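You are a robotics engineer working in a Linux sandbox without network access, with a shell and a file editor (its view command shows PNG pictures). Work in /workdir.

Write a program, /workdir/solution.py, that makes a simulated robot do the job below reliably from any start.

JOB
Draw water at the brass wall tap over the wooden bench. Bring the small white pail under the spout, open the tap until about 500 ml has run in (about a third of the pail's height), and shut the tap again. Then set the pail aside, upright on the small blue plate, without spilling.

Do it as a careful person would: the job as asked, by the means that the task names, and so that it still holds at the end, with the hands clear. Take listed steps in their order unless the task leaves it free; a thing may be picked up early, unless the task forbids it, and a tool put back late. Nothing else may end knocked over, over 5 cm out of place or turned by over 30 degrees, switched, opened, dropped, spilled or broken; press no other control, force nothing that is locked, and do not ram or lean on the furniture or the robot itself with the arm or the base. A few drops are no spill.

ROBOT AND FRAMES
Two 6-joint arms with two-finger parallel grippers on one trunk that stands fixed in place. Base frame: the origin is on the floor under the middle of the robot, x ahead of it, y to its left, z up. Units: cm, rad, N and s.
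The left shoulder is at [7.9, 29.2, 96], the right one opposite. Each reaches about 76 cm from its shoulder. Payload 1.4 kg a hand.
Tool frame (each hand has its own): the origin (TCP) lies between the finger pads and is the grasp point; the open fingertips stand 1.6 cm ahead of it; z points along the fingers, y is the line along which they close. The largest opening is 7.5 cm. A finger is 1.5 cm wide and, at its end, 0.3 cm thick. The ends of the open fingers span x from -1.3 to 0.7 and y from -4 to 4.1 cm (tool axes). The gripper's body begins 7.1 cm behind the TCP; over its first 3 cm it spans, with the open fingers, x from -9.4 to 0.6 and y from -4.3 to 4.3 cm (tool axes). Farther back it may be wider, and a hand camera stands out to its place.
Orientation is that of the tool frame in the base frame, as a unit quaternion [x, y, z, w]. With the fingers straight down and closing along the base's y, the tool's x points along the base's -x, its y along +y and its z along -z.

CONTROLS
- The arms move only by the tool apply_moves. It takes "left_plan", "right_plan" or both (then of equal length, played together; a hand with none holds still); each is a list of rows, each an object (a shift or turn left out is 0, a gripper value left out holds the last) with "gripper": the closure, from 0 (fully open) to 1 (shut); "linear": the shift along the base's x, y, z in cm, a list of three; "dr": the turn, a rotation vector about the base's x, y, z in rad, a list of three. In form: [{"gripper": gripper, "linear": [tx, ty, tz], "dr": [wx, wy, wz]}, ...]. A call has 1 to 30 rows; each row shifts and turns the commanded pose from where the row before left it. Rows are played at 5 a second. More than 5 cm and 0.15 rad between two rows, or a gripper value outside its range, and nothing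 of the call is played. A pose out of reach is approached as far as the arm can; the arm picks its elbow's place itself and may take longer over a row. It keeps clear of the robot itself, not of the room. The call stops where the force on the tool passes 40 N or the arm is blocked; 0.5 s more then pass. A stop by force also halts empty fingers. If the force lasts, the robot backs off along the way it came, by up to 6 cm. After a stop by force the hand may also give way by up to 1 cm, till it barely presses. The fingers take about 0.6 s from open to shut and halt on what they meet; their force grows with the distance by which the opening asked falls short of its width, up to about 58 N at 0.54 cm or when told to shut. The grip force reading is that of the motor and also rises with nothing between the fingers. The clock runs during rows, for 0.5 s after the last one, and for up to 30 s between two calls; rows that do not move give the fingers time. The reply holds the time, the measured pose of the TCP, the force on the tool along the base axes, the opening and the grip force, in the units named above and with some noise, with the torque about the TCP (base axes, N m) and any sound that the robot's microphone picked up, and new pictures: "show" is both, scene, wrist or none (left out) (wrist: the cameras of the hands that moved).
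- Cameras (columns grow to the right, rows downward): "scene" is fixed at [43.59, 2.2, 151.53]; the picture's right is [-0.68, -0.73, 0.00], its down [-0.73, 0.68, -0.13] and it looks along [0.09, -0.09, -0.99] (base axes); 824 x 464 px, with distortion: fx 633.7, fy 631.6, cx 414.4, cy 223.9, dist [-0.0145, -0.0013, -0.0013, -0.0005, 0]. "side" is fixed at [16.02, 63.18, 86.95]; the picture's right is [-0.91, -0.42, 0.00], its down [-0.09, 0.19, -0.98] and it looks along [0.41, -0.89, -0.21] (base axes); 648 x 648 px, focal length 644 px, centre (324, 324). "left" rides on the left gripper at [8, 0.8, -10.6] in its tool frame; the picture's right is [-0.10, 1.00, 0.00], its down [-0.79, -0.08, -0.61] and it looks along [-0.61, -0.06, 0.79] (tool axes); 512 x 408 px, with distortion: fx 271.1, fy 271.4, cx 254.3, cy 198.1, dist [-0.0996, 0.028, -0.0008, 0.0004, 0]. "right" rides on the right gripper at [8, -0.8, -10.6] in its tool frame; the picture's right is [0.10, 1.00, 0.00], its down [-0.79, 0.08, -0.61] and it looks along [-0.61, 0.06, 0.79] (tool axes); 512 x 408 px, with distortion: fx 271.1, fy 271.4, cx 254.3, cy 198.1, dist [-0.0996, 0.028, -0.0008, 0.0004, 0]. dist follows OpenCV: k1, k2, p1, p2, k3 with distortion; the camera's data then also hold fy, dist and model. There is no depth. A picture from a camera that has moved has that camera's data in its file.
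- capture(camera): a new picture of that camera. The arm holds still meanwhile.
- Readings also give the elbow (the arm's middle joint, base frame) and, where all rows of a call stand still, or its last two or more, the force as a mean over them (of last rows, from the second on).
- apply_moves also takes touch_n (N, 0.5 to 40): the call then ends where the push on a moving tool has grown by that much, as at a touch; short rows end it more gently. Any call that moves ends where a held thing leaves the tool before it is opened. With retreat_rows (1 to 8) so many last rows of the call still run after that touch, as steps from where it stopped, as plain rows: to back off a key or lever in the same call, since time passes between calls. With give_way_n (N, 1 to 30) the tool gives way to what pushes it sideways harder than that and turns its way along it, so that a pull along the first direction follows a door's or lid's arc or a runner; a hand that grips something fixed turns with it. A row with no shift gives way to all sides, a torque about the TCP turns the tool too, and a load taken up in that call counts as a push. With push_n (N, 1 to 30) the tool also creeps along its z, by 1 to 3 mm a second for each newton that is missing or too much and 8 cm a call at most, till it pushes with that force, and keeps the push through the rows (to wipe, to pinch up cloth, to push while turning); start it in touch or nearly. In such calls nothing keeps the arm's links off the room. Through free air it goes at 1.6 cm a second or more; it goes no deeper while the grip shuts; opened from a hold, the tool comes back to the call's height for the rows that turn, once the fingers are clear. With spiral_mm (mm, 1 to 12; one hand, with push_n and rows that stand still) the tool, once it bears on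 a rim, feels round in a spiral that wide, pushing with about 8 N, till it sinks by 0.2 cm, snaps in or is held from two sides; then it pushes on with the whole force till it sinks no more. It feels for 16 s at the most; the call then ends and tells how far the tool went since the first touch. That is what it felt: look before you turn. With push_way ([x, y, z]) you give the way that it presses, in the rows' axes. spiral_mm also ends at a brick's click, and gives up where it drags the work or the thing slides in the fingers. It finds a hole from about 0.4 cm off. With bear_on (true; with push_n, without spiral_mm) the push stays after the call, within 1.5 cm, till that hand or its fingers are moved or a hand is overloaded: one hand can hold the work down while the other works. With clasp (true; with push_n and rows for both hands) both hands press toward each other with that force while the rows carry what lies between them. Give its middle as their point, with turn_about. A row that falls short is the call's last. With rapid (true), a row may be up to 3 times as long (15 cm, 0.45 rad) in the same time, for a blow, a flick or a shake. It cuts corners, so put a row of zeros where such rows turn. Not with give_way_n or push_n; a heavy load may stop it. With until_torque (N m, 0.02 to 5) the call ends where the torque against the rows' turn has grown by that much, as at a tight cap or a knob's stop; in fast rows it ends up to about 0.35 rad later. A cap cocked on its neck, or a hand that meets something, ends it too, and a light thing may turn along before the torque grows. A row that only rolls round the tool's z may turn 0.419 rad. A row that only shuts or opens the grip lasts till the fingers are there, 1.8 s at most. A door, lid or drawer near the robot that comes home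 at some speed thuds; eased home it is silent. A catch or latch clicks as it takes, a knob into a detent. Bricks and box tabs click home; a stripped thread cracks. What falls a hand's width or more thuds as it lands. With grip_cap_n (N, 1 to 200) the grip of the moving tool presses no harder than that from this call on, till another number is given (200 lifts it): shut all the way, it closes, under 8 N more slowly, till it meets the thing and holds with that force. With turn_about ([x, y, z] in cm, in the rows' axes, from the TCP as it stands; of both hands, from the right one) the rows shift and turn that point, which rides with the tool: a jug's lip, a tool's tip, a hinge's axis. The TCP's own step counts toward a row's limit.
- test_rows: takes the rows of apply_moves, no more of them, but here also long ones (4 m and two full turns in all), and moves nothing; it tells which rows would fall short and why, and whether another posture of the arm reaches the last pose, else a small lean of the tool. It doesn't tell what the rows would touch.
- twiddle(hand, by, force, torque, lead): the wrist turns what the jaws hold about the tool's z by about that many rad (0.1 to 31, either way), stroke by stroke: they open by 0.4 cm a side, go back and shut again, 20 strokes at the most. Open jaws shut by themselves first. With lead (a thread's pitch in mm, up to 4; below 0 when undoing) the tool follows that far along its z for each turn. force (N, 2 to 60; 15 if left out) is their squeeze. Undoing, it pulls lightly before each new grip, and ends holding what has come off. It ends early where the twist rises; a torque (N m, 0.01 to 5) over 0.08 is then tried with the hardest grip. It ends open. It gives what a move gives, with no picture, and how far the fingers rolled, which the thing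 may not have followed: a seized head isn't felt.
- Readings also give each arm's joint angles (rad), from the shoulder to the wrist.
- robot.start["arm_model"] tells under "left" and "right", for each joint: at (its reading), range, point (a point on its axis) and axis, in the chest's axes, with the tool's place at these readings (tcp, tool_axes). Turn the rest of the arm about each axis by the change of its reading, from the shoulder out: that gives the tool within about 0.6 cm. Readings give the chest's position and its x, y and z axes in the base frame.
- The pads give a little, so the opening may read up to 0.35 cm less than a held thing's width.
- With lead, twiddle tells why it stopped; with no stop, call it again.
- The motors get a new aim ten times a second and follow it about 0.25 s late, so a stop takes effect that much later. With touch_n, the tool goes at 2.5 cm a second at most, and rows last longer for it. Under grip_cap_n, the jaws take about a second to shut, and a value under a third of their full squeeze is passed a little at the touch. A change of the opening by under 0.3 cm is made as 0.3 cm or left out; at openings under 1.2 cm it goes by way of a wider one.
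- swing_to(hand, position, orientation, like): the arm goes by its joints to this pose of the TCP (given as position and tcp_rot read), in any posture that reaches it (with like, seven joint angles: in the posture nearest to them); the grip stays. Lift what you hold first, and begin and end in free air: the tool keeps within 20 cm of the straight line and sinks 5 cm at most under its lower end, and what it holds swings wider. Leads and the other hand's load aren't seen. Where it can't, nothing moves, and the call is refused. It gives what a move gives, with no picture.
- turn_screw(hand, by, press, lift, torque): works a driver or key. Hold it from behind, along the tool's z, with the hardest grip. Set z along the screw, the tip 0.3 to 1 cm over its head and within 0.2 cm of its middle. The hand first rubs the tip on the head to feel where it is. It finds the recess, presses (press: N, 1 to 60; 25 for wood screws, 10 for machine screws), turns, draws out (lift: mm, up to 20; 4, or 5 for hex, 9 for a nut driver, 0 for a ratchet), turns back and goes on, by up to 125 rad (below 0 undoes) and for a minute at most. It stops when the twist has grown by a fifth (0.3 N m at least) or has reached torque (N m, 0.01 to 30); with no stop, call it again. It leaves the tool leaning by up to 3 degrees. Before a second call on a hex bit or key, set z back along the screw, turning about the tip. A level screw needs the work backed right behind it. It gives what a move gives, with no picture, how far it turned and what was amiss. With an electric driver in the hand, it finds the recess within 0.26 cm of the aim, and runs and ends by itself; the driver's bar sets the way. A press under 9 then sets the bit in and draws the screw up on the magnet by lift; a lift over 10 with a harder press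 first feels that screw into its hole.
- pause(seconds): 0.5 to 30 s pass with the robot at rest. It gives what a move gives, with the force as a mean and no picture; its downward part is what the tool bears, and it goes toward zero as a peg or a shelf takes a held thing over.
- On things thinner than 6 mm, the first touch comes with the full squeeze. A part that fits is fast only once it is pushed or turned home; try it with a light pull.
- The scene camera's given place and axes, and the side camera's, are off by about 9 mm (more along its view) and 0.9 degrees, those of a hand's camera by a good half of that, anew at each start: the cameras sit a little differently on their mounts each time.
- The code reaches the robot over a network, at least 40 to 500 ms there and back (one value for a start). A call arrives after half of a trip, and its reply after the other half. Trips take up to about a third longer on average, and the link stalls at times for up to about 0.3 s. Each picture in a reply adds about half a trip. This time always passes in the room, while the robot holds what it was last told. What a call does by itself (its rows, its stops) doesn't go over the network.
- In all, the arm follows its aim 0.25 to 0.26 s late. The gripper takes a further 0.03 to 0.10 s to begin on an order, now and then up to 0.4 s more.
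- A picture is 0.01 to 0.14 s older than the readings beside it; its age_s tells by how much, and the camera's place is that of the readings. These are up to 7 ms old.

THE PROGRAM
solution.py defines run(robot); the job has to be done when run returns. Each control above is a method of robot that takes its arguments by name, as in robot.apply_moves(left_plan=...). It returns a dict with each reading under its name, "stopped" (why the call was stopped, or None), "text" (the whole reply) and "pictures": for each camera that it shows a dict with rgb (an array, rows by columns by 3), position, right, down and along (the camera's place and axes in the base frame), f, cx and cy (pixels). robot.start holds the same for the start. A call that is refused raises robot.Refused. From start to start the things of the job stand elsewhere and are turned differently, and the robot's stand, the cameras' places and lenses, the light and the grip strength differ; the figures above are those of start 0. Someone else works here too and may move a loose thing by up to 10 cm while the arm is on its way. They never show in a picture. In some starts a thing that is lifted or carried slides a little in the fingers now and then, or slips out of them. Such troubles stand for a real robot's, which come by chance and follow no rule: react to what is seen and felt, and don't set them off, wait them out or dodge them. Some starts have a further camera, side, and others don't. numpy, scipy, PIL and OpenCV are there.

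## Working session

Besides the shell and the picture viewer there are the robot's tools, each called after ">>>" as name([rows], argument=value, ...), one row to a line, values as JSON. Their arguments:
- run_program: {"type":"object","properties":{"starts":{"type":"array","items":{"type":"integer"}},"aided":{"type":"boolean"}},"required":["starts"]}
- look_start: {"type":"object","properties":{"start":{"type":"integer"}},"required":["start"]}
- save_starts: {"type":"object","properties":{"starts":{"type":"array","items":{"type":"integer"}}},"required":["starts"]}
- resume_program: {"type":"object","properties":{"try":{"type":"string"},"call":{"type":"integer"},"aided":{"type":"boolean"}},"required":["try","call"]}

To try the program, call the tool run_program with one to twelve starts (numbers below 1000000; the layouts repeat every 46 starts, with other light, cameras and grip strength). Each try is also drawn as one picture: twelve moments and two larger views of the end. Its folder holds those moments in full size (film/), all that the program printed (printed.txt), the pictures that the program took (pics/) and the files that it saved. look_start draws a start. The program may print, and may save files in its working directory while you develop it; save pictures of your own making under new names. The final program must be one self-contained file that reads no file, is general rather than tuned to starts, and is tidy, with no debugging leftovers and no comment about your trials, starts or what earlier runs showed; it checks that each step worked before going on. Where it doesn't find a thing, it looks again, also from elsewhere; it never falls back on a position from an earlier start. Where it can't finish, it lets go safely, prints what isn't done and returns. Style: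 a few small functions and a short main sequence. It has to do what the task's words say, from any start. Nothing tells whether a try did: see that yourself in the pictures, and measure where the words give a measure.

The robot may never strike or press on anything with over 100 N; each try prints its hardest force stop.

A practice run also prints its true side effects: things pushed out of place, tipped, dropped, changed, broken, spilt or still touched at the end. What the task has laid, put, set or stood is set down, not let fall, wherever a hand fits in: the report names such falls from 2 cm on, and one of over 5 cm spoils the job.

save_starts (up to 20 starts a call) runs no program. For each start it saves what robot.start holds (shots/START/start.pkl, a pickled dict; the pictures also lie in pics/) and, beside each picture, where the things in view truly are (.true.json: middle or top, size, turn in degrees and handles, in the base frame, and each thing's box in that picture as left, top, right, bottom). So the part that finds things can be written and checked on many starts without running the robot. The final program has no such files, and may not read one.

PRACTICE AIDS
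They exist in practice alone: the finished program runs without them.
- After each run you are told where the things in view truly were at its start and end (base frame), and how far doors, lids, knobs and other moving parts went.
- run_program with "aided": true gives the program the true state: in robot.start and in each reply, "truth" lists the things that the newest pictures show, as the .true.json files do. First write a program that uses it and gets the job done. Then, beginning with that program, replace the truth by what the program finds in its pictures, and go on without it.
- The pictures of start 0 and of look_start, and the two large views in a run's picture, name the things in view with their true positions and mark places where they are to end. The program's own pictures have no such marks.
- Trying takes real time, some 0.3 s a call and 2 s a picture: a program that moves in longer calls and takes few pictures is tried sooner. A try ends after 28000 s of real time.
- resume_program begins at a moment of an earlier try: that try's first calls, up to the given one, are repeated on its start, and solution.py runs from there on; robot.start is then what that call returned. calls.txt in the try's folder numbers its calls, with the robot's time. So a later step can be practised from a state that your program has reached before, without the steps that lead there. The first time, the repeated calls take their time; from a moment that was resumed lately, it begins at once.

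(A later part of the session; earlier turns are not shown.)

View /workdir/v/a.png

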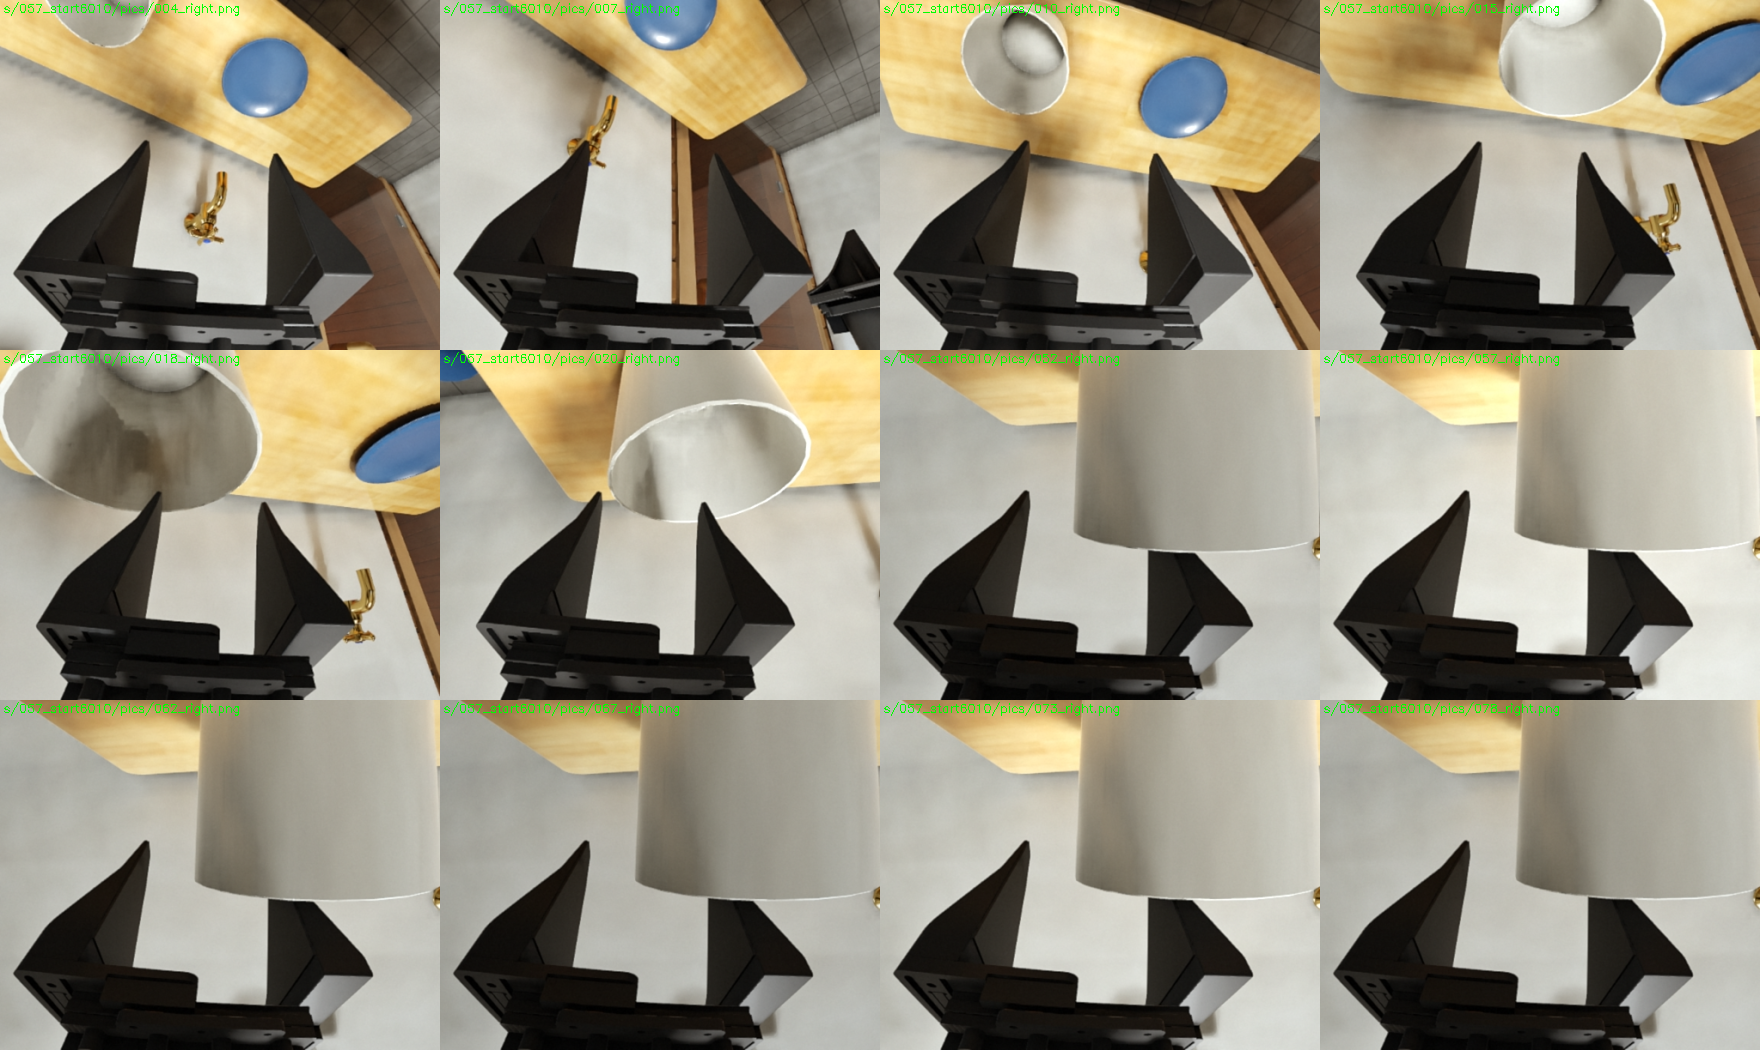

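```bash
cd /workdir && ls && cat p1.py
```

```text
Ds.pkl
L.pkl
be.py
be2.py
be3.py
cal.py
clr.py
cue.py
dbg.py
dbg_v47.py
drop.py
early.py
eh.py
ev.py
ev2.py
exp1.py
exp_head.py
exp_swing.py
exphead.py
fault.py
fault2.py
fault3.py
final_v50.py
final_v57.py
fx.py
fx2.py
geo.py
gs.py
ha.py
kin.py
lagq.py
lay.py
lay2.py
mech.py
mont.py
p1.py
p1_old.py
p1_v44.py
p1_v47.py
p1_v49.py
p1_v50.py
p1_v57.py
p2.py
p2_old.py
p2_v31.py
p2_v37.py
p2_v43.py
p2_v44.py
p2_v47.py
p2_v49.py
p2_v50.py
p2_v57.py
pics
plan.py
plan2.py
plan3.py
reach.py
reach2.py
reg.py
reg1.txt
reg2.txt
runs
rv.py
sh.sh
shots
slide.py
sol_032.py
sol_037.py
sol_dev.py
solution.py
solution_dev_v50.py
st_tap.py
start0
t.py
tapfit.py
tf.py
tr.py
v
vt.py
warm.py
wg.py
wg2.py
wl.py
z1.py
"""Draw about 500 ml at the wall tap into the pail, and stand the pail on the plate.

The left hand carries the pail by its rim; the right hand works the tap and lends its camera.
Lengths are in cm, angles in degrees, poses are 4x4 matrices in the base frame.
"""
from contextlib import suppress

import cv2
import numpy as np
from numpy.linalg import inv, norm
from scipy.ndimage import map_coordinates
from scipy.optimize import least_squares
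from scipy.spatial.transform import Rotation

BENCH_Z, WELL_Z, PLATE_Z, TAP_Z = 45.0, 45.8, 47.3, 74.2     # bench top, plate well and rim, tap cross
PAIL_HEIGHT, RIM_RADIUS, BASE_RADIUS, INNER_RADIUS, PLATE_RADIUS = 14.0, 6.92, 5.6, 5.45, 8.9
RIM_Z = BENCH_Z + PAIL_HEIGHT
SPOUT = np.array([-4.9, 0.0, -11.6])                         # outlet, from the middle of the tap's cross
EDGE, RIDGE = ((-1, 1.0), (1, -1.0)), ((-2, -0.5), (0, 1.0), (2, -0.5))   # (offset, weight) across a line


class Trouble(Exception):
    """A step did not work."""


def frame(shift=(0, 0, 0), turn=(0, 0, 0)):
    """The pose with this position and rotation vector."""
    pose = np.eye(4)
    pose[:3, :3], pose[:3, 3] = Rotation.from_rotvec(np.radians(turn)).as_matrix(), shift
    return pose


def turn_of(pose):
    return np.degrees(Rotation.from_matrix(pose[:3, :3]).as_rotvec())


def bearing(way):
    return np.degrees(np.arctan2(way[1], way[0]))


def apart(a, b):
    """The level distance between two places."""
    return norm(a[:2] - b[:2])


def cylinder(a, b, radius, turns=False):
    """Points round both ends of a cylinder; the fourth column marks parts that turn with their thing."""
    axis = np.subtract(b, a) + [0, 0, 1e-9]
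    across = np.linalg.svd([axis])[2][1:]
    angles = np.linspace(0, 2 * np.pi, 64, endpoint=False)
    circle = radius * np.c_[np.cos(angles), np.sin(angles)] @ across
    return np.c_[np.r_[circle + a, circle + b], np.full(128, turns)]


def ring(radius, height=0):
    return cylinder((0, 0, height), (0, 0, height), radius, True)


def tap_parts():
    bend = [(0, 0, -5.1), (-2.8, 0, -5.1), (-4.2, 0, -5.95), (-4.9, 0, -8.1), SPOUT]
    rods = np.array([(1, 0, 0), (0, 1, 0), (-1, 0, 0), (0, -1, 0)])
    return ([cylinder(a, b, 1.03) for a, b in zip(bend, bend[1:])]
            + [cylinder((0, 0, -4.9), (5.6, 0, -4.9), 1.2), cylinder((5.6, 0, -4.9), (5.8, 0, -4.9), 2.9)]
            + [cylinder((0, 0, a), (0, 0, b), r) for a, b, r in ((-6.5, -2.85, 1.5), (-3, 0, 0.95), (-0.9, 0.5, 1.2))]
            + [cylinder(a * rod, b * rod, r, True) for rod in rods for a, b, r in ((0, 3.45, 0.4), (3, 3.25, 0.58))])


# ---------------------------------------------------------------- seeing

class Thing:
    """A shape to look for: its state (position, rotation vector) and how far each of these six may be off."""

    def __init__(self, name, parts, profile, near, doubt):
        self.name, self.parts, self.profile = name, parts, profile
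        self.state, self.doubt = np.r_[near, 0.0, 0.0, 0.0], np.array(doubt, float)

    @property
    def at(self):
        return self.state[:3]

    @property
    def pose(self):
        return frame(self.at, self.state[3:])

    @property
    def lean(self):
        return norm(self.state[3:5])

    def place(self, points, state):
        turned = Rotation.from_rotvec(np.radians(state[3:])).apply(points[:, :3])
        return state[:3] + np.where(points[:, 3:] > 0.5, turned, points[:, :3])


class View:
    """A picture, freed of distortion, with a map for each thing of how much its pixels look like that thing."""

    def __init__(self, picture, camera):
        self.camera = camera
        self.focal, self.centre = np.array([picture["f"], picture["fy"]]), np.array([picture["cx"], picture["cy"]])
        lens = np.r_[np.c_[np.diag(self.focal), self.centre], [[0, 0, 1]]]
        rgb = cv2.undistort(picture["rgb"].astype(np.float32), lens, np.array(picture["dist"], float))
        rgb = cv2.GaussianBlur(rgb, (0, 0), 0.7) + 20
        rgb /= np.median(rgb[rgb[..., 2] >= np.percentile(rgb[..., 2], 85)], axis=0)
        log = np.log(rgb)
        self.light, warmth = log.mean(2), log[..., :2].mean(2) - log[..., 2]
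        ridge = cv2.morphologyEx(rgb[..., 2], cv2.MORPH_TOPHAT, np.ones((9, 9)))
        brass = np.clip((warmth + 0.25 * np.minimum(self.light, 0)) / 0.4, 0, 1)
        bridged = cv2.morphologyEx(brass, cv2.MORPH_CLOSE, np.ones((15, 15)))
        white = np.clip((0.32 - cv2.erode(warmth, np.ones((3, 3)))) / 0.15, 0, 1) * (self.light > -0.6)
        self.cues = {"tap": np.where(self.light < -0.6, bridged, brass),
                     "plate": np.clip(0.5 - warmth / 0.6, 0, 1) * (cv2.erode(warmth, np.ones((9, 9))) < -0.15),
                     "pail": np.tanh(ridge / 0.12) * white,
                     "water": -self.light - warmth}

    def pixels(self, points, camera=None):
        camera = self.camera if camera is None else camera
        local = (points - camera[:3, 3]) @ camera[:3, :3]
        return local[..., :2] / np.maximum(local[..., 2:], 1) * self.focal + self.centre

    def response(self, thing, pixels, normals, width):
        """How well lines through these pixels, lying across these normals, match a thing's outline."""
        cue = cv2.GaussianBlur(self.cues[thing.name], (0, 0), width / 2)
        return sum(weight * map_coordinates(cue, np.moveaxis(pixels + offset * width * normals, -1, 0)[::-1],
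                                            order=1, mode="nearest") for offset, weight in thing.profile)

    def outline(self, thing, state):
        """Points along a thing's silhouette, in its own frame, and their outward normals in the picture."""
        covered, points, normals = np.zeros(self.light.shape, np.float32), [], []
        for part in thing.parts:
            pixels = self.pixels(thing.place(part, state))
            hull = cv2.convexHull(pixels.astype(np.float32), returnPoints=False)[:, 0]
            cv2.fillConvexPoly(covered, pixels[hull].round().astype(np.int32), 1)
            hull = np.r_[hull, hull[0]]
            sides = np.diff(pixels[hull], axis=0)
            length = np.r_[0, np.cumsum(norm(sides, axis=1))]
            along = np.arange(0.1, length[-1], max(2.5, length[-1] / 150))
            points.append(np.transpose([np.interp(along, length, column) for column in part[hull].T]))
            sides = sides[np.searchsorted(length, along) - 1]
            normals.append(sides[:, ::-1] * [1, -1] / norm(sides, axis=1)[:, None])
        points, normals = np.vstack(points), np.vstack(normals)
        beside = self.pixels(thing.place(points, state)) + 2 * normals
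        free = map_coordinates(covered, beside.T[::-1], order=0) == 0
        return points[free], normals[free]

    def scan(self, thing, state):
        """The best match of a thing's outline on a grid of places round a state, and the state that gives it."""
        points, normals = self.outline(thing, state)
        some = slice(None, None, max(1, len(points) // 60))
        distance = norm(thing.at - self.camera[:3, 3])
        step = max(0.5, distance / 70)
        shifts = np.stack(np.meshgrid(*[np.linspace(-reach, reach, int(2 * reach / step) | 1)
                                        for reach in thing.doubt[:3] + 3.5]), -1).reshape(-1, 1, 3)
        placed, width = thing.place(points[some], state), 250 * step / distance
        score = np.concatenate([self.response(thing, self.pixels(placed + batch), normals[some], width).mean(1)
                                for batch in np.array_split(shifts, 1 + len(shifts) // 4000)])
        return score.max(), state + np.r_[shifts[score.argmax(), 0], 0, 0, 0]

    def search(self, thing):
        """The state at which a thing matches best; one that may lean any way is tried at several leans."""
        leans = (-11, 0, 11) if thing.doubt[3] > 8 else (0,)
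        matches = [self.scan(thing, thing.state + (0, 0, 0, x, y, 0)) for x in leans for y in leans]
        return max(matches, key=lambda match: match[0])[1]

    def trace(self, thing, state, camera, reach):
        """Outline points whose line is found within reach pixels, and their share of the outline in the picture."""
        points, normals = self.outline(thing, state)
        pixels, offsets = self.pixels(thing.place(points, state), camera), np.arange(-reach, reach + 0.1, 0.2)
        tried = pixels[:, None] + offsets[:, None] * normals[:, None]
        response = self.response(thing, tried, normals[:, None], 1.4)
        best = response.argmax(1)
        shown = np.all((pixels > 0) & (pixels < self.light.shape[::-1]), axis=1)
        found = shown & (response.max(1) > 0.15) & (best > 0) & (best < len(offsets) - 1)
        return (points[found], normals[found], tried[found, best[found]]), found.mean() / max(shown.mean(), 0.7)


def fit(view, camera, things, states, doubt):
    """Adjust the camera's pose and the things' states till the outlines lie on the picture's lines."""
    expected = np.r_[np.zeros(6), np.ravel([thing.state for thing in things])]
    doubt = np.r_[doubt, np.ravel([thing.doubt for thing in things])]
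    values = np.ravel(states)

    def misfit(values, traces, slack):
        offset, *states = values.reshape(-1, 6)
        moved = camera @ frame(offset[:3], offset[3:])
        gaps = [((view.pixels(thing.place(points, state), moved) - pixels) * normals).sum(1)
                for thing, state, (points, normals, pixels) in zip(things, states, traces)]
        return np.r_[slack * np.arctan(np.concatenate(gaps) / slack) / 1.5, (values - expected) / doubt]

    for reach in (11, 11, 8, 8, 5, 5, 3, 2, 2):
        offset, *states = values.reshape(-1, 6)
        view.camera = camera @ frame(offset[:3], offset[3:])
        traces, shares = zip(*[view.trace(thing, state, view.camera, reach) for thing, state in zip(things, states)])
        values = least_squares(misfit, values, args=(traces, reach / 2), x_scale="jac", max_nfev=8).x
    return values.reshape(-1, 6), shares[-1]


def recognise(view, things, doubt):
    """Find those things that the picture shows, and update their states and the view's camera."""
    camera, seen, states = view.camera, [], np.zeros((1, 6))
    for thing in things:
        trial, share = fit(view, camera, seen + [thing], np.r_[states, [view.search(thing)]], doubt)
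        if share > {"tap": 0.45, "plate": 0.3, "pail": 0.45 if thing.doubt[0] > 3 else 0.35}[thing.name]:
            seen, states = seen + [thing], trial
        view.camera = camera @ frame(states[0, :3], states[0, 3:])
    for thing, state in zip(seen, states[1:]):
        thing.state = state
    return seen


def gauge(view, pail):
    """The water in the pail in ml, from the line that it draws on the far wall."""
    pose, flare = pail.pose, (RIM_RADIUS - BASE_RADIUS) / PAIL_HEIGHT
    eye, levels = (inv(pose) @ view.camera)[:3, 3], np.arange(1, 11, 0.05)[:, None]
    angles = np.radians(bearing(-eye) + np.arange(-75, 76))
    outward = np.array([np.cos(angles), np.sin(angles)])
    slant = pose[2, :2] @ outward / pose[2, 2]
    radius = (INNER_RADIUS + flare * levels) / (1 + flare * slant)
    wall = np.dstack([radius * outward[0], radius * outward[1], levels - PAIL_HEIGHT - radius * slant])
    mouth = wall + (eye - wall) * wall[..., 2:] / (wall[..., 2:] - eye[2])
    pixels = view.pixels(wall @ pose[:3, :3].T + pail.at)
    cue = cv2.blur(map_coordinates(view.cues["water"], pixels.T[::-1], order=1).T, (9, 5))
    steps = np.where(norm(mouth, axis=2)[:-12] < RIM_RADIUS - 0.6, cue[:-12] - cue[12:], 0)
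    score = np.median(steps, axis=1)
    level = levels[score.argmax() + 6, 0]
    return np.pi * (INNER_RADIUS + flare * level / 2) ** 2 * (level - 0.5) if score.max() > 0.05 else 0.0
```

```bash
cd /workdir && cat p2.py
```

```text
def find_fingertips(view, width):
    """How far the fingertips appear from where they belong, for a view placed in the tool frame; None if unclear."""
    expected = np.array([[0.7, side * (width / 2 + 0.15), 1.6] for side in (-1, 1)])
    rays = []
    for u, v in view.pixels(expected).round().astype(int) - 28:
        dark = view.light[v:v + 60, u:u + 56] < -0.6
        labels = cv2.connectedComponents(dark.astype(np.uint8))[1]
        rows, columns = np.nonzero(dark & np.isin(labels, labels[-1]))
        if len(rows) < 30 or rows.min() == 0 or np.sum(rows < rows.min() + 10) > 110:
            return None
        tip = np.array([u + columns[rows <= rows.min() + 1].mean(), v + rows.min()])
        rays.append(view.camera[:3, :3] @ np.r_[(tip - view.centre) / view.focal, 1])
    depths, miss = np.linalg.lstsq(np.c_[-rays[0], rays[1]], expected[1] - expected[0], rcond=None)[:2]
    shift = view.camera[:3, 3] + depths @ rays / 2 - expected.mean(0)
    return shift if norm(shift) < 2 and miss < 0.3 ** 2 else None


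# ---------------------------------------------------------------- moving

LEAD, SLACK, REACH = 6.5, 2.7, 49.3     # see Hand.follow; the most that an arm stretches with ease
SAG = np.array([(2.1, 0, 3.5), (0, -5.6, 0)]) / 500     # outward and upward shift, and turn, that bear 1 ml


def aim(position, heading, tilt):
    """A tool pose with the fingers swung up from straight down by tilt, toward heading."""
    return frame(position, (0, 0, heading)) @ frame(turn=(0, 180 - tilt, 0))


def change(start, end):
    """The shift and turn, about the base's axes, from one pose to another."""
    return np.r_[end[:3, 3] - start[:3, 3], turn_of(end @ inv(start))]


def changed(pose, by):
    return frame(pose[:3, 3] + by[:3], by[3:]) @ frame(turn=turn_of(pose))


def size(by):
    """The size of a change in cm, with three degrees counted as one."""
    return max(norm(by[:3]), norm(by[3:]) / 3)


class Hand:
    """One arm. fix is the true tool pose, and load the held pail's pose, each within the tool pose as read."""

    def __init__(self, job, side):
        self.job, self.side, self.sign = job, side, 1 if side == "left" else -1
        self.shoulder = np.array([7.9, 29.2 * self.sign])
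        self.fix, self.load, self.borne, self.tips = np.eye(4), None, 0, []
        self.command, self.slack = self.read(), np.zeros(6)

    @property
    def width(self):
        return self.job.readings[self.side + "_grip_width"]

    @property
    def pinches(self):
        return 0.1 < self.width < 2

    def read(self):
        turn = Rotation.from_quat(self.job.readings[self.side + "_tcp_rot"]).as_rotvec()
        return frame(self.job.readings[self.side + "_position"], np.degrees(turn))

    def stretch(self, pose):
        """How far the arm stretches for a tool pose, from the shoulder to the first joint of the wrist."""
        wrist = (pose @ (-4.4, 0, -16.6, 1))[:3] - (6, 30 * self.sign, 96)
        link = np.array([pose[:2, 2] @ wrist[:2] / norm(wrist[:2]), pose[2, 2]])
        return norm((norm(wrist[:2]) - 2, wrist[2]) - 7.4 * link / norm(link))

    def within_reach(self, pose):
        """A true tool pose, drawn back toward the shoulder where the arm would be stretched too far."""
        way, excess = self.shoulder - pose[:2, 3], max(self.stretch(pose @ inv(self.fix)) - REACH, 0)
        return frame((*(excess * way / norm(way)), 0)) @ pose

    def play(self, rows, **options):
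        return self.job.note(self.job.robot.apply_moves(**{self.side + "_plan": rows}, **options))

    def grip(self, width):
        self.play([{"gripper": 1 - width / 7.5}])

    def follow(self, poses, pace=1.0, start=None):
        """Move the command as from start (else the pose as read) through these poses, easing in and out.

        A laden arm that comes to rest over LEAD behind its command counts as blocked. So the command then drops back
        by some slack, too little to undo the joints' friction, and takes that slack up again in the next move.
        """
        before, lead = self.read(), change(self.read(), self.command)
        start = before if start is None else start
        way = np.array([change(start, pose) for pose in [start, *poses]])
        legs = np.diff(way, axis=0)
        effort = np.r_[0, np.cumsum(np.maximum(norm(legs[:, :3], axis=1) / 2.8, norm(legs[:, 3:], axis=1) / 5))]
        share = (1 - np.cos(np.linspace(0, np.pi, int(min(effort[-1] / pace + size(self.slack) / 2 + 3.5, 27))))) / 2
        way = np.transpose([np.interp(min(effort[-1], 26) * share, effort, column) for column in way.T])
        way, self.slack = way + np.outer(share, self.slack), np.zeros(6)
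        leads = [change(pose, changed(self.command, way[-1])) for pose in (before, poses[-1])]
        worst = max(leads, key=lambda by: norm(by[:3]))
        if self.load is not None and norm(worst[:3]) > LEAD:
            self.slack = worst * min(norm(worst[:3]) - LEAD, SLACK) / norm(worst[:3])
            way = np.r_[way, way[-1] - np.outer((0, 0, 0.5, 1), self.slack)]
        turns = Rotation.from_rotvec(np.radians(way[:, 3:]))
        rows = zip(np.diff(way[:, :3], axis=0).tolist(), (turns[1:] * turns[:-1].inv()).as_rotvec().tolist())
        reply = self.play([{"linear": shift, "dr": turn} for shift, turn in rows])
        self.command = changed(self.read(), lead) if "out of reach" in reply["text"] else changed(self.command, way[-1])
        if reply["stopped"]:
            self.command, self.slack = self.read() if self.load is None else before, 0.7 * lead
        return reply["stopped"]

    def relax(self, pose=None):
        """Stop straining: take the command back to a pose, else to where the hand is."""
        self.slack = np.zeros(6)
        self.follow([self.read() if pose is None else pose], 0.25, self.command)

    def go(self, *poses, point=None, pace=1.0, within=1.5, tries=3):
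        """Take a point of the hand through these true poses, make up for the arm's lag, and tell what is left."""
        poses = [pose @ inv(self.fix if point is None else point) for pose in poses]
        for _ in range(tries):
            stopped = self.follow(poses, pace)
            poses, miss = poses[-1:], size(change(self.read(), poses[-1]))
            if stopped and miss > 2 * within:
                raise Trouble(f"the {self.side} arm {stopped}")
            if stopped or miss < within:
                break
        return miss

    def bear(self):
        """Raise the command by as much as the water that has newly come into the pail weighs the arm down."""
        water = self.job.volume - self.borne
        if water > 60:
            outward = frame(turn=(0, 0, bearing(self.read()[:2, 3] - self.shoulder)))[:3, :3]
            self.follow([changed(self.read(), np.ravel(water * SAG @ outward.T))], 0.35)
            self.borne += water

    def nudge(self, pose):
        """Move the held pail a short way, pushing on as far as friction can ask for; back off if it is held up."""
        command, miss, pushed = self.command, np.inf, 0
        while miss > 0.6 and pushed < 6.4:
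            if not self.pinches:
                raise Trouble("the pail slipped out of the fingers")
            miss = self.go(pose, point=self.load, pace=0.35, within=0.3, tries=1)
            pushed += max(miss, 1.3)
        if miss > 1.2:
            self.relax(command)
        return miss <= 1.2

    def bring(self, pose, stride):
        """Take the held pail to a pose in strides short enough for the soft arm, and tell whether it got there."""
        self.bear()
        start = self.read() @ self.load
        way = change(start, pose)
        for share in np.linspace(0, 1, 2 + int(size(way) / stride))[1:]:
            step = changed(start, share * way)
            step[2, 3] += max(0, min(self.job.height(pose), 1) - self.job.height(step))
            if not self.nudge(step):
                return False
        return True

    def heading(self, place):
        """The way to face a place so that the arm is neither stretched nor cramped, and the hand misses the spout."""
        way = place[:2] - self.shoulder
        easy = bearing(way) + self.sign * np.clip(1.5 * (norm(way) - 46), -30, 22)
        return np.interp(apart(place, self.job.spout()), (10, 20), (max(easy, -8), easy))

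    def watch(self, place, distance, aside=0):
        """Put the camera so far back from and above a place that it shows clear of the fingers."""
        way = place[:2] - self.shoulder
        back = norm(way) - np.clip(norm(way) - distance, 16, 42)
        above = max(distance, back)
        pose = frame(place, (0, 0, bearing(way) + aside)) @ aim((-back, 0, above), 0, 66 - bearing((back, above)))
        pose = pose @ frame((-8, 0, 10.6))
        if size(change(self.read() @ self.fix, pose)) > 3:
            self.go(pose, within=2.5)

    def rest(self):
        self.go(aim((30, 30 * self.sign, 88), 0, 10), within=3)

    def let_go(self):
        """Open the fingers and draw them back and up."""
        self.load, self.borne = None, 0
        self.grip(4.5)
        self.go(frame((0, 0, 4)) @ self.read() @ self.fix @ frame((0, 0, -6)), pace=0.5)
        self.grip(7.5)


# ---------------------------------------------------------------- the job

STANDING = (9, 9, 1, 5, 5, 0.01)           # doubts about the pail's state
CARRIED = (2, 2, 1.5, 6, 6, 0.01)
FALLEN = (9, 9, 1, 12, 12, 0.01)
ANYWHERE, FLAT = (22, 42), (0.01,) * 4     # doubts about a place on the bench; about a height and turn that are known
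HEADROOM = 61.0                            # the highest that the rim passes under the spout
OPENING, SIGHTED = 32, 28.5                # turn of the hand at the tap, and the turn that a picture then shows
WANTED, FLOW = 495, 23.2                   # water in ml; ml/s expected at that turn


class Job:
    def __init__(self, robot):
        self.robot, self.readings = robot, robot.start
        self.left, self.right = Hand(self, "left"), Hand(self, "right")
        self.tap = Thing("tap", tap_parts(), EDGE, (64, 0, TAP_Z), (15, 20, *FLAT))
        self.plate = Thing("plate", [ring(PLATE_RADIUS)], EDGE, (48, 0, PLATE_Z), (*ANYWHERE, *FLAT))
        self.pail = Thing("pail", [ring(RIM_RADIUS)], RIDGE, (48, -5, RIM_Z), (*ANYWHERE, 0.4, 1, 1, 0.01))
        self.things, self.surveyed = [self.tap, self.plate, self.pail], np.eye(4)
        self.volume, self.gauged, self.running, self.stoop, self.regrips = 0.0, False, False, 0.0, 2

    def note(self, reply):
        """Keep a reply's readings, and follow the held pail: as its curved wall slides out, the fingers close up."""
        widths = self.left.width, self.right.width
        self.readings = reply
        for hand, width in zip((self.left, self.right), widths):
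            if hand.load is not None and hand.pinches:
                hand.load = hand.load @ frame((0, 0, 4 * (hand.width - width)))
                pose = hand.read() @ hand.load
                self.pail.state, self.pail.doubt = np.r_[pose[:3, 3], turn_of(pose)], np.array(CARRIED)
            elif hand.load is not None:
                self.pail.state[2:], self.pail.doubt = (RIM_Z + 0.7, 0, 0, 0), np.array(FALLEN)
        return reply

    def other(self, hand):
        return self.left if hand is self.right else self.right

    def look(self, hand, things, sway=2.5):
        """Take a picture with this hand's camera and learn from it where these things and the hand are."""
        picture = hand.play([{"linear": [0, 0, 0]}], show="wrist")["pictures"][hand.side]
        axes = Rotation.from_matrix(np.transpose([picture["right"], picture["down"], picture["along"]]))
        mount = inv(hand.read()) @ frame(picture["position"], np.degrees(axes.as_rotvec()))
        view = View(picture, mount)
        shift = find_fingertips(view, hand.width) if 3 < hand.width < 7 else None
        hand.tips += [] if shift is None else [shift]
        mount = frame(-np.median(hand.tips or [np.zeros(3)], axis=0)) @ mount
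        view.camera = hand.read() @ hand.fix @ mount
        view.seen = recognise(view, things, [1.0] * 3 + [sway] * 3)
        hand.fix = inv(hand.read()) @ view.camera @ inv(mount)
        for thing in view.seen:
            thing.doubt[:2] = np.minimum(thing.doubt[:2], 0.01 if thing is self.tap else 9)
        return view

    def survey(self):
        """Find the three things; seen together they also tell how the right hand's camera is truly turned."""
        self.pail.doubt[:2] = self.plate.doubt[:2] = ANYWHERE
        seen, most = set(), 0
        for place in ((50, -10, 55), (55, 5, 60), (42, -25, 52), (42, 10, 50)):
            self.right.watch(np.array(place), 38)
            view = self.look(self.right, self.things, 4)
            seen.update(view.seen)
            if len(view.seen) > most:
                most, self.surveyed = len(view.seen), self.right.fix
            if len(seen) == 3:
                return
        raise Trouble("tap, plate and pail were not all found")

    def see(self, landmark, skip=0):
        """Get the pail and a landmark into one picture of the right hand's, from other places too if need be."""
        for distance, aside in ((27, 10), (30, 25), (32, -10), (40, 5))[skip:]:
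            self.right.fix = self.surveyed
            self.right.watch(0.6 * self.pail.at + 0.4 * landmark.at, distance, aside)
            view = self.look(self.right, self.things, 0.2)
            if self.pail in view.seen and landmark in view.seen:
                if self.left.load is not None:
                    self.left.load = inv(self.left.read()) @ self.pail.pose
                return view
        raise Trouble(f"the pail was not seen with the {landmark.name}")

    def locate(self):
        """Look for the pail: from close by where it fell, if it did, and else all over the bench."""
        self.left.rest()
        if self.pail.doubt[3] > 8:
            with suppress(Trouble):
                self.see(min(self.tap, self.plate, key=lambda thing: apart(thing.at, self.pail.at)))
                return
        self.survey()

    def spout(self):
        return (self.tap.at + SPOUT)[:2]

    def on_bench(self):
        """Whether the pail, if it stands, stands upright and clear of the plate."""
        return self.pail.lean < 6 and apart(self.pail.at, self.plate.at) > PLATE_RADIUS + BASE_RADIUS + 1

    def before_spout(self, distance):
        return self.spout() + distance * np.array([-0.76, 0.65])

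    def height(self, pose, margin=0.7):
        """How far the pail in this pose is above bench and plate, with the plate's rim taken wider by a margin."""
        base = ring(BASE_RADIUS, -PAIL_HEIGHT) @ pose.T
        radii = np.array([6.1, 8.6, PLATE_RADIUS, 9]) + margin * np.array([-1, -1, 1, 3])
        floor = np.interp(norm(base[:, :2] - self.plate.at[:2], axis=1), radii, (WELL_Z, PLATE_Z, PLATE_Z, BENCH_Z))
        return np.min(base[:, 2] - floor)

    def standing(self, hand, place, lean=0, margin=0):
        """The pail's pose with its mouth over a place, leant toward the spout, and its base just touching."""
        way = self.spout() - place
        pose = (frame((*place, 0), lean * np.cross((0, 0, 1), (*way, 0)) / norm(way))
                @ frame(turn=(0, 0, hand.heading(place) + 0.5 * lean)))
        return frame((0, 0, -self.height(pose, margin))) @ pose

    def carried(self, hand, place):
        """The pail's pose when carried at a place: low, and where room is short ducking under the spout."""
        gap = apart(place, self.spout())
        for lean in np.linspace(0, np.interp(gap, (3.5, 4.8, 8, 13), (0, 27, 27, 0)), 15):
            pose = self.standing(hand, place, lean, np.clip(gap / 7, 0.7, 2))
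            room = HEADROOM + RIM_RADIUS * np.sin(np.radians(lean)) - pose[2, 3]
            if room > 1.95 or hand.stretch(pose @ inv(hand.load)) > REACH:
                break
        tight = min(room / 2 - 0.15, 1.2) - self.stoop
        return frame((0, 0, np.interp(gap, (4, 5.2, 8.4, 12), (1.2, tight, tight, 2.5)))) @ pose

    def hold(self, goal, landmark, within=1):
        """Bring the pail to a pose, and correct it till the right hand's camera shows it there."""
        for ease in (0, 0, 0.5, 1):
            pose, place = goal(), landmark.at.copy()
            if not self.left.bring(pose, 1.5 if self.volume else 3):
                self.stoop = min(self.stoop + 0.4, 0.8)
            self.see(landmark)
            if size(change(self.left.read() @ self.left.load, frame(landmark.at - place) @ pose)) < within + ease:
                return
        raise Trouble("the pail did not get to its place")

    def carry(self, hand, place):
        """Carry the pail to a place on a spiral round the spout, in legs that shorten toward it."""
        start, end = (complex(*(point - self.spout())) for point in (self.pail.at[:2], place))
        spiral = np.log(end / start)
        for share in np.linspace(0, 1, 2 + int(abs(spiral) / 0.27))[1:]:
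            step = start * np.exp(share * spiral)
            goal = lambda: self.carried(hand, self.spout() + (step.real, step.imag))
            if hand is self.left and abs(step) < 11:
                self.hold(goal, self.tap)
            elif hand.width < 0.45 and self.regrips and self.on_bench():
                self.regrips -= 1
                self.set_down(hand, self.pail.at[:2].copy())
                raise Trouble("the pail has slid too far in the fingers")
            elif not hand.bring(goal(), 3):
                raise Trouble("the pail was held up on its way")

    def faced(self, hand):
        """The pail's pose, turned the way that this hand faces it."""
        return self.pail.pose @ frame(turn=(0, 0, hand.heading(self.pail.at)))

    def pinch(self, hand, shift=(0, 0, 0), tilt=58):
        """A tool pose at or near the place where this hand pinches the pail's wall."""
        return self.faced(hand) @ frame((1.7, 6.3 * hand.sign, -2.4), (-5.7 * hand.sign, 0, 0)) @ aim(shift, 0, tilt)

    def strain(self, hand):
        """How far beyond its easy reach this arm has to stretch to pinch the pail."""
        return hand.stretch(self.pinch(hand) @ inv(hand.fix)) - REACH

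    def taker(self):
        """The hand to take the pail: the left one, unless the pail stands too far off for it."""
        far = apart(self.pail.at, self.left.shoulder) > 57 and apart(self.pail.at, self.spout()) > 8
        return self.right if far or self.strain(self.left) > max(1, self.strain(self.right)) else self.left

    def approach(self, hand):
        """Come down over the pail, following it with the hand's camera till it keeps its place."""
        self.other(hand).rest()
        hand.grip(6)
        for height in (13, 7, 7, 7):
            if self.on_bench():
                self.pail.state[2:], self.pail.doubt[2:5] = (RIM_Z, 0, 0, 0), (0.3, 1, 1)
            before = self.pail.at.copy()
            shy = np.interp(apart(before, self.spout()), (0, 12), (3, 0))
            hand.go(hand.within_reach(self.pinch(hand, (-4 - shy, (shy - 2) * hand.sign, height), 28)), within=1)
            if self.pail not in self.look(hand, self.things).seen:
                break
            if height < 10 and norm(self.pail.at - before) < 1.5:
                return
        raise Trouble("the pail is not where it was")

    def take(self, hand):
        """Pinch the pail's wall and lift it; the fingers' gap tells if the rim lies too deep or too shallow in them."""
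        self.approach(hand)
        if self.strain(hand) > 1 and hand is not self.taker():
            raise Trouble(f"the pail is out of the {hand.side} hand's reach")
        if size(change(hand.read(), hand.command)) > 2.5:
            hand.command = hand.read()
        if hand.go(self.pinch(hand, (-2, 0, 4.1), 52), self.pinch(hand), pace=0.6, within=0.7) > 0.7:
            hand.relax()
        for tries_left in (2, 1, 0):
            hand.grip(0)
            if 0.72 < hand.width < 1.6 or hand.width < 0.1 or not tries_left:
                break
            rise = frame((0, 0, 0.8 * np.sign(hand.width - 1)))
            hand.grip(5)
            hand.go(rise @ hand.read() @ hand.fix, pace=0.4, within=0.35)
        if not 0.4 < hand.width < 1.6:
            raise Trouble("the fingers missed the pail's rim")
        hand.load = inv(hand.read()) @ self.faced(hand)
        hand.bring(self.carried(hand, self.pail.at[:2]), 3)

    def set_down(self, hand, place):
        """Lower the pail till it stands at a place close below it, and take the hand away."""
        hand.follow([frame((0, 0, -1.5)) @ self.standing(hand, place) @ inv(hand.load)], pace=0.15)
        hand.relax()
        self.pail.state, self.pail.doubt = np.r_[self.standing(hand, place)[:3, 3], 0, 0, 0], np.array(STANDING)
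        hand.let_go()
        hand.rest()

    def free_spot(self):
        """The place on the bench nearest to the pail where either hand can pinch it."""
        x, y = np.meshgrid(self.tap.at[0] + np.arange(-25, -5), np.arange(-35, 25))
        spots = np.c_[x.ravel(), y.ravel()]
        away = lambda place: norm(spots - place[:2], axis=1)
        lack = np.max([away(self.left.shoulder) - 52, away(self.right.shoulder) - 56,
                       18.5 - away(self.plate.at), 16 - away(self.spout()), 0 * x.ravel()], axis=0)
        return spots[np.argmin(30 * lack + away(self.pail.at))]

    def fetch(self):
        """Get the pail into the left hand; the right hand first passes it over if it stands too far off."""
        if self.taker() is self.right:
            self.take(self.right)
            self.carry(self.right, self.free_spot())
            self.set_down(self.right, self.pail.at[:2].copy())
        self.take(self.left)

    def grasp_tap(self):
        """Sight the fingertips against the bare wall, then pinch the end of the tap's front rod."""
        hand, cross = self.right, self.tap.pose
        hand.grip(4.5)
        for above in (5, 8, 11):
            if not hand.tips:
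                hand.go(cross @ aim((-13, 0, above), 0, 72))
                self.look(hand, [])
        for back, above, sway in ((11, 1, 2.5), (7, 0.5, 0.5)):
            hand.go(cross @ aim((-back, 0, above), 0, 72), within=0.8)
            if not self.look(hand, [self.tap], sway).seen:
                raise Trouble("the tap was not seen between the fingers")
        hand.go(self.tap.pose @ aim((-3.4, 0, 0.2), 0, 72), pace=0.4, within=0.3)
        hand.grip(0)
        if not 0.6 < hand.width < 1.5:
            raise Trouble("the fingers missed the tap")

    def shortfall(self):
        """How far the tap is from being opened as meant, by where a picture shows the fingers on its rod."""
        self.tap.state[5] = OPENING
        if not self.look(self.right, [self.tap]).seen:
            return 0
        return SIGHTED - bearing(self.tap.at - (self.right.read() @ self.right.fix)[:3, 3])

    def let_run(self, swing, seconds):
        """Open the tap, correct it by sight and count the water; tell the hand's turn, and if it was stopped."""
        hand, began, opening, checks = self.right, self.readings["clock"], OPENING, 2
        run_for = lambda: self.readings["clock"] - began
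        stopped = hand.follow([swing(to) for to in np.linspace(0, opening, 5)[1:]])
        while seconds - run_for() > 0.4 and self.left.pinches and hand.pinches and not stopped:
            more = np.clip(self.shortfall(), -10, 15) if checks and seconds - run_for() > 3 else 0
            if abs(more) > 3:
                began += run_for() * more / SIGHTED
                stopped = hand.follow([swing(opening + more)], start=swing(opening))
                opening, checks = opening + more, checks - 1
            else:
                checks = 0
                self.note(self.robot.pause(seconds=float(np.clip(seconds - run_for() - 0.3, 0.5, 1.2))))
        self.volume += FLOW * run_for() if hand.pinches else 0
        return opening, stopped

    def work_tap(self, seconds):
        """Let the water run for so long, press the tap shut against its stop and let go."""
        self.grasp_tap()
        hand, angle, held = self.right, self.tap.state[5], self.right.read()
        axis = (held @ inv(held @ hand.fix) @ frame(self.tap.at))[:3, 3]
        swing = lambda to: frame(axis, (0, 0, to - angle)) @ frame(-axis) @ held
        self.running = True
        opening, stopped = self.let_run(swing, seconds) if seconds else (angle, None)
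        closing = [swing(to) for to in np.linspace(opening, 0, 5)[1:]] + [frame((0, 1.2, 0)) @ swing(-6)]
        for _ in range(3):
            stopped = hand.follow(closing, start=None if stopped else swing(opening))
            if not stopped:
                break
        hand.follow([swing(-2)], start=closing[-1])
        self.tap.state[5] = 0
        hand.let_go()

    def check_shut(self):
        """See from above how the tap's cross stands, and shut the tap again till it is back in its place."""
        for leeway in (4, 6, 8):
            self.right.fix = self.surveyed
            self.right.watch(self.tap.at + 0.75 * SPOUT, 27)
            self.tap.doubt[5] = 20
            seen = self.look(self.right, self.things, 0.2).seen
            self.tap.doubt[5] = 0.01
            if self.tap in seen and self.tap.state[5] < leeway:
                self.tap.state[5], self.running = 0, False
                return
            self.work_tap(0)
        raise Trouble("the tap did not shut")

    def measure(self, landmark):
        """Check the timed volume against the water line, and go by the line where three views tell against it."""
        amounts = []
        for skip in range(3):
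            amounts.append(gauge(self.see(landmark, skip), self.pail))
            self.gauged = any(amounts)
            if abs(amounts[-1] - self.volume) <= (0.1 + self.pail.lean / 60) * self.volume:
                return
        if self.gauged:
            self.volume = np.median([amount for amount in amounts if amount])

    def fill(self):
        """Hold the pail under the spout, leant clear of the right hand, and draw in goes, measuring after each."""
        hand, place = self.left, self.before_spout(3.5)
        if apart(self.pail.at, self.spout()) > 10:
            self.carry(hand, self.before_spout(10))
        self.carry(hand, place)
        under = lambda: frame((0, 0, 1.6)) @ self.standing(hand, self.before_spout(3.2), -14, 1)
        for _ in range(4):
            if size(change(hand.read() @ hand.load, frame((0, 0, -1.6)) @ under())) > 2:
                self.hold(under, self.tap, 1.5)
            self.work_tap(min(WANTED - self.volume, 280) / FLOW)
            self.check_shut()
            if self.volume > 0.8 * WANTED:
                self.hold(lambda: self.carried(hand, place), self.tap)
            self.measure(self.tap)
            if self.volume > 0.9 * WANTED:
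                return
        raise Trouble("the water did not rise in the pail")

    def serve(self):
        """Carry the pail to the plate, after it if it has been moved, and stand it in its middle."""
        hand = self.left
        for _ in range(3):
            place = self.plate.at[:2].copy()
            if apart(place, self.spout()) > 10 > apart(self.pail.at, self.spout()):
                self.carry(hand, self.before_spout(10))
            self.carry(hand, self.plate.at[:2])
            self.see(self.plate)
            if apart(self.plate.at, self.pail.at) < 3:
                break
        self.hold(lambda: frame((0, 0, 1.2)) @ self.standing(hand, self.plate.at[:2]), self.plate)
        self.set_down(hand, self.plate.at[:2])

    def inspect(self):
        """Make sure that the pail stands upright in the middle of the plate, with its water."""
        self.measure(self.plate)
        if apart(self.pail.at, self.plate.at) > 2 or self.pail.lean > 7:
            raise Trouble("the pail does not stand upright on the plate")
        if self.volume < 0.85 * WANTED:
            raise Trouble("the pail holds too little water")

    def secure(self):
        """Free each hand but a left one that holds the pail, and see that the tap is shut."""
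        for hand in (self.right, self.left):
            if hand.width < 7 and (hand.load is None or not hand.pinches):
                hand.let_go()
        if self.right.load is not None:
            self.set_down(self.right, self.pail.at[:2].copy())
        if self.running:
            self.check_shut()

    def work(self):
        """Do what is left of the job."""
        self.secure()
        if self.left.load is None:
            self.locate()
            self.fetch()
        if self.volume < 0.88 * WANTED:
            self.fill()
        self.serve()
        self.inspect()

    def leave(self):
        """Stand the pail where it is, if it is still held, and take both hands away."""
        if self.left.load is not None:
            self.set_down(self.left, self.pail.at[:2].copy())
        self.left.rest()
        self.right.rest()


def run(robot):
    job, done = Job(robot), False
    for _ in range(12):
        try:
            job.work()
            done = True
            break
        except (Trouble, robot.Refused) as trouble:
            print(f"Setback: {trouble}.")
    for step in (job.secure, job.leave):
        with suppress(Trouble, robot.Refused):
            step()
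    steps = {"drawing about 500 ml": job.gauged and abs(job.volume - WANTED) < 0.2 * WANTED,
             "shutting the tap": not job.running, "standing the pail on the plate": done}
    undone = ", ".join(step for step, finished in steps.items() if not finished)
    print(f"NOT DONE: {undone}." if undone else f"Done: the pail stands on the plate with about {job.volume:.0f} ml.")
```

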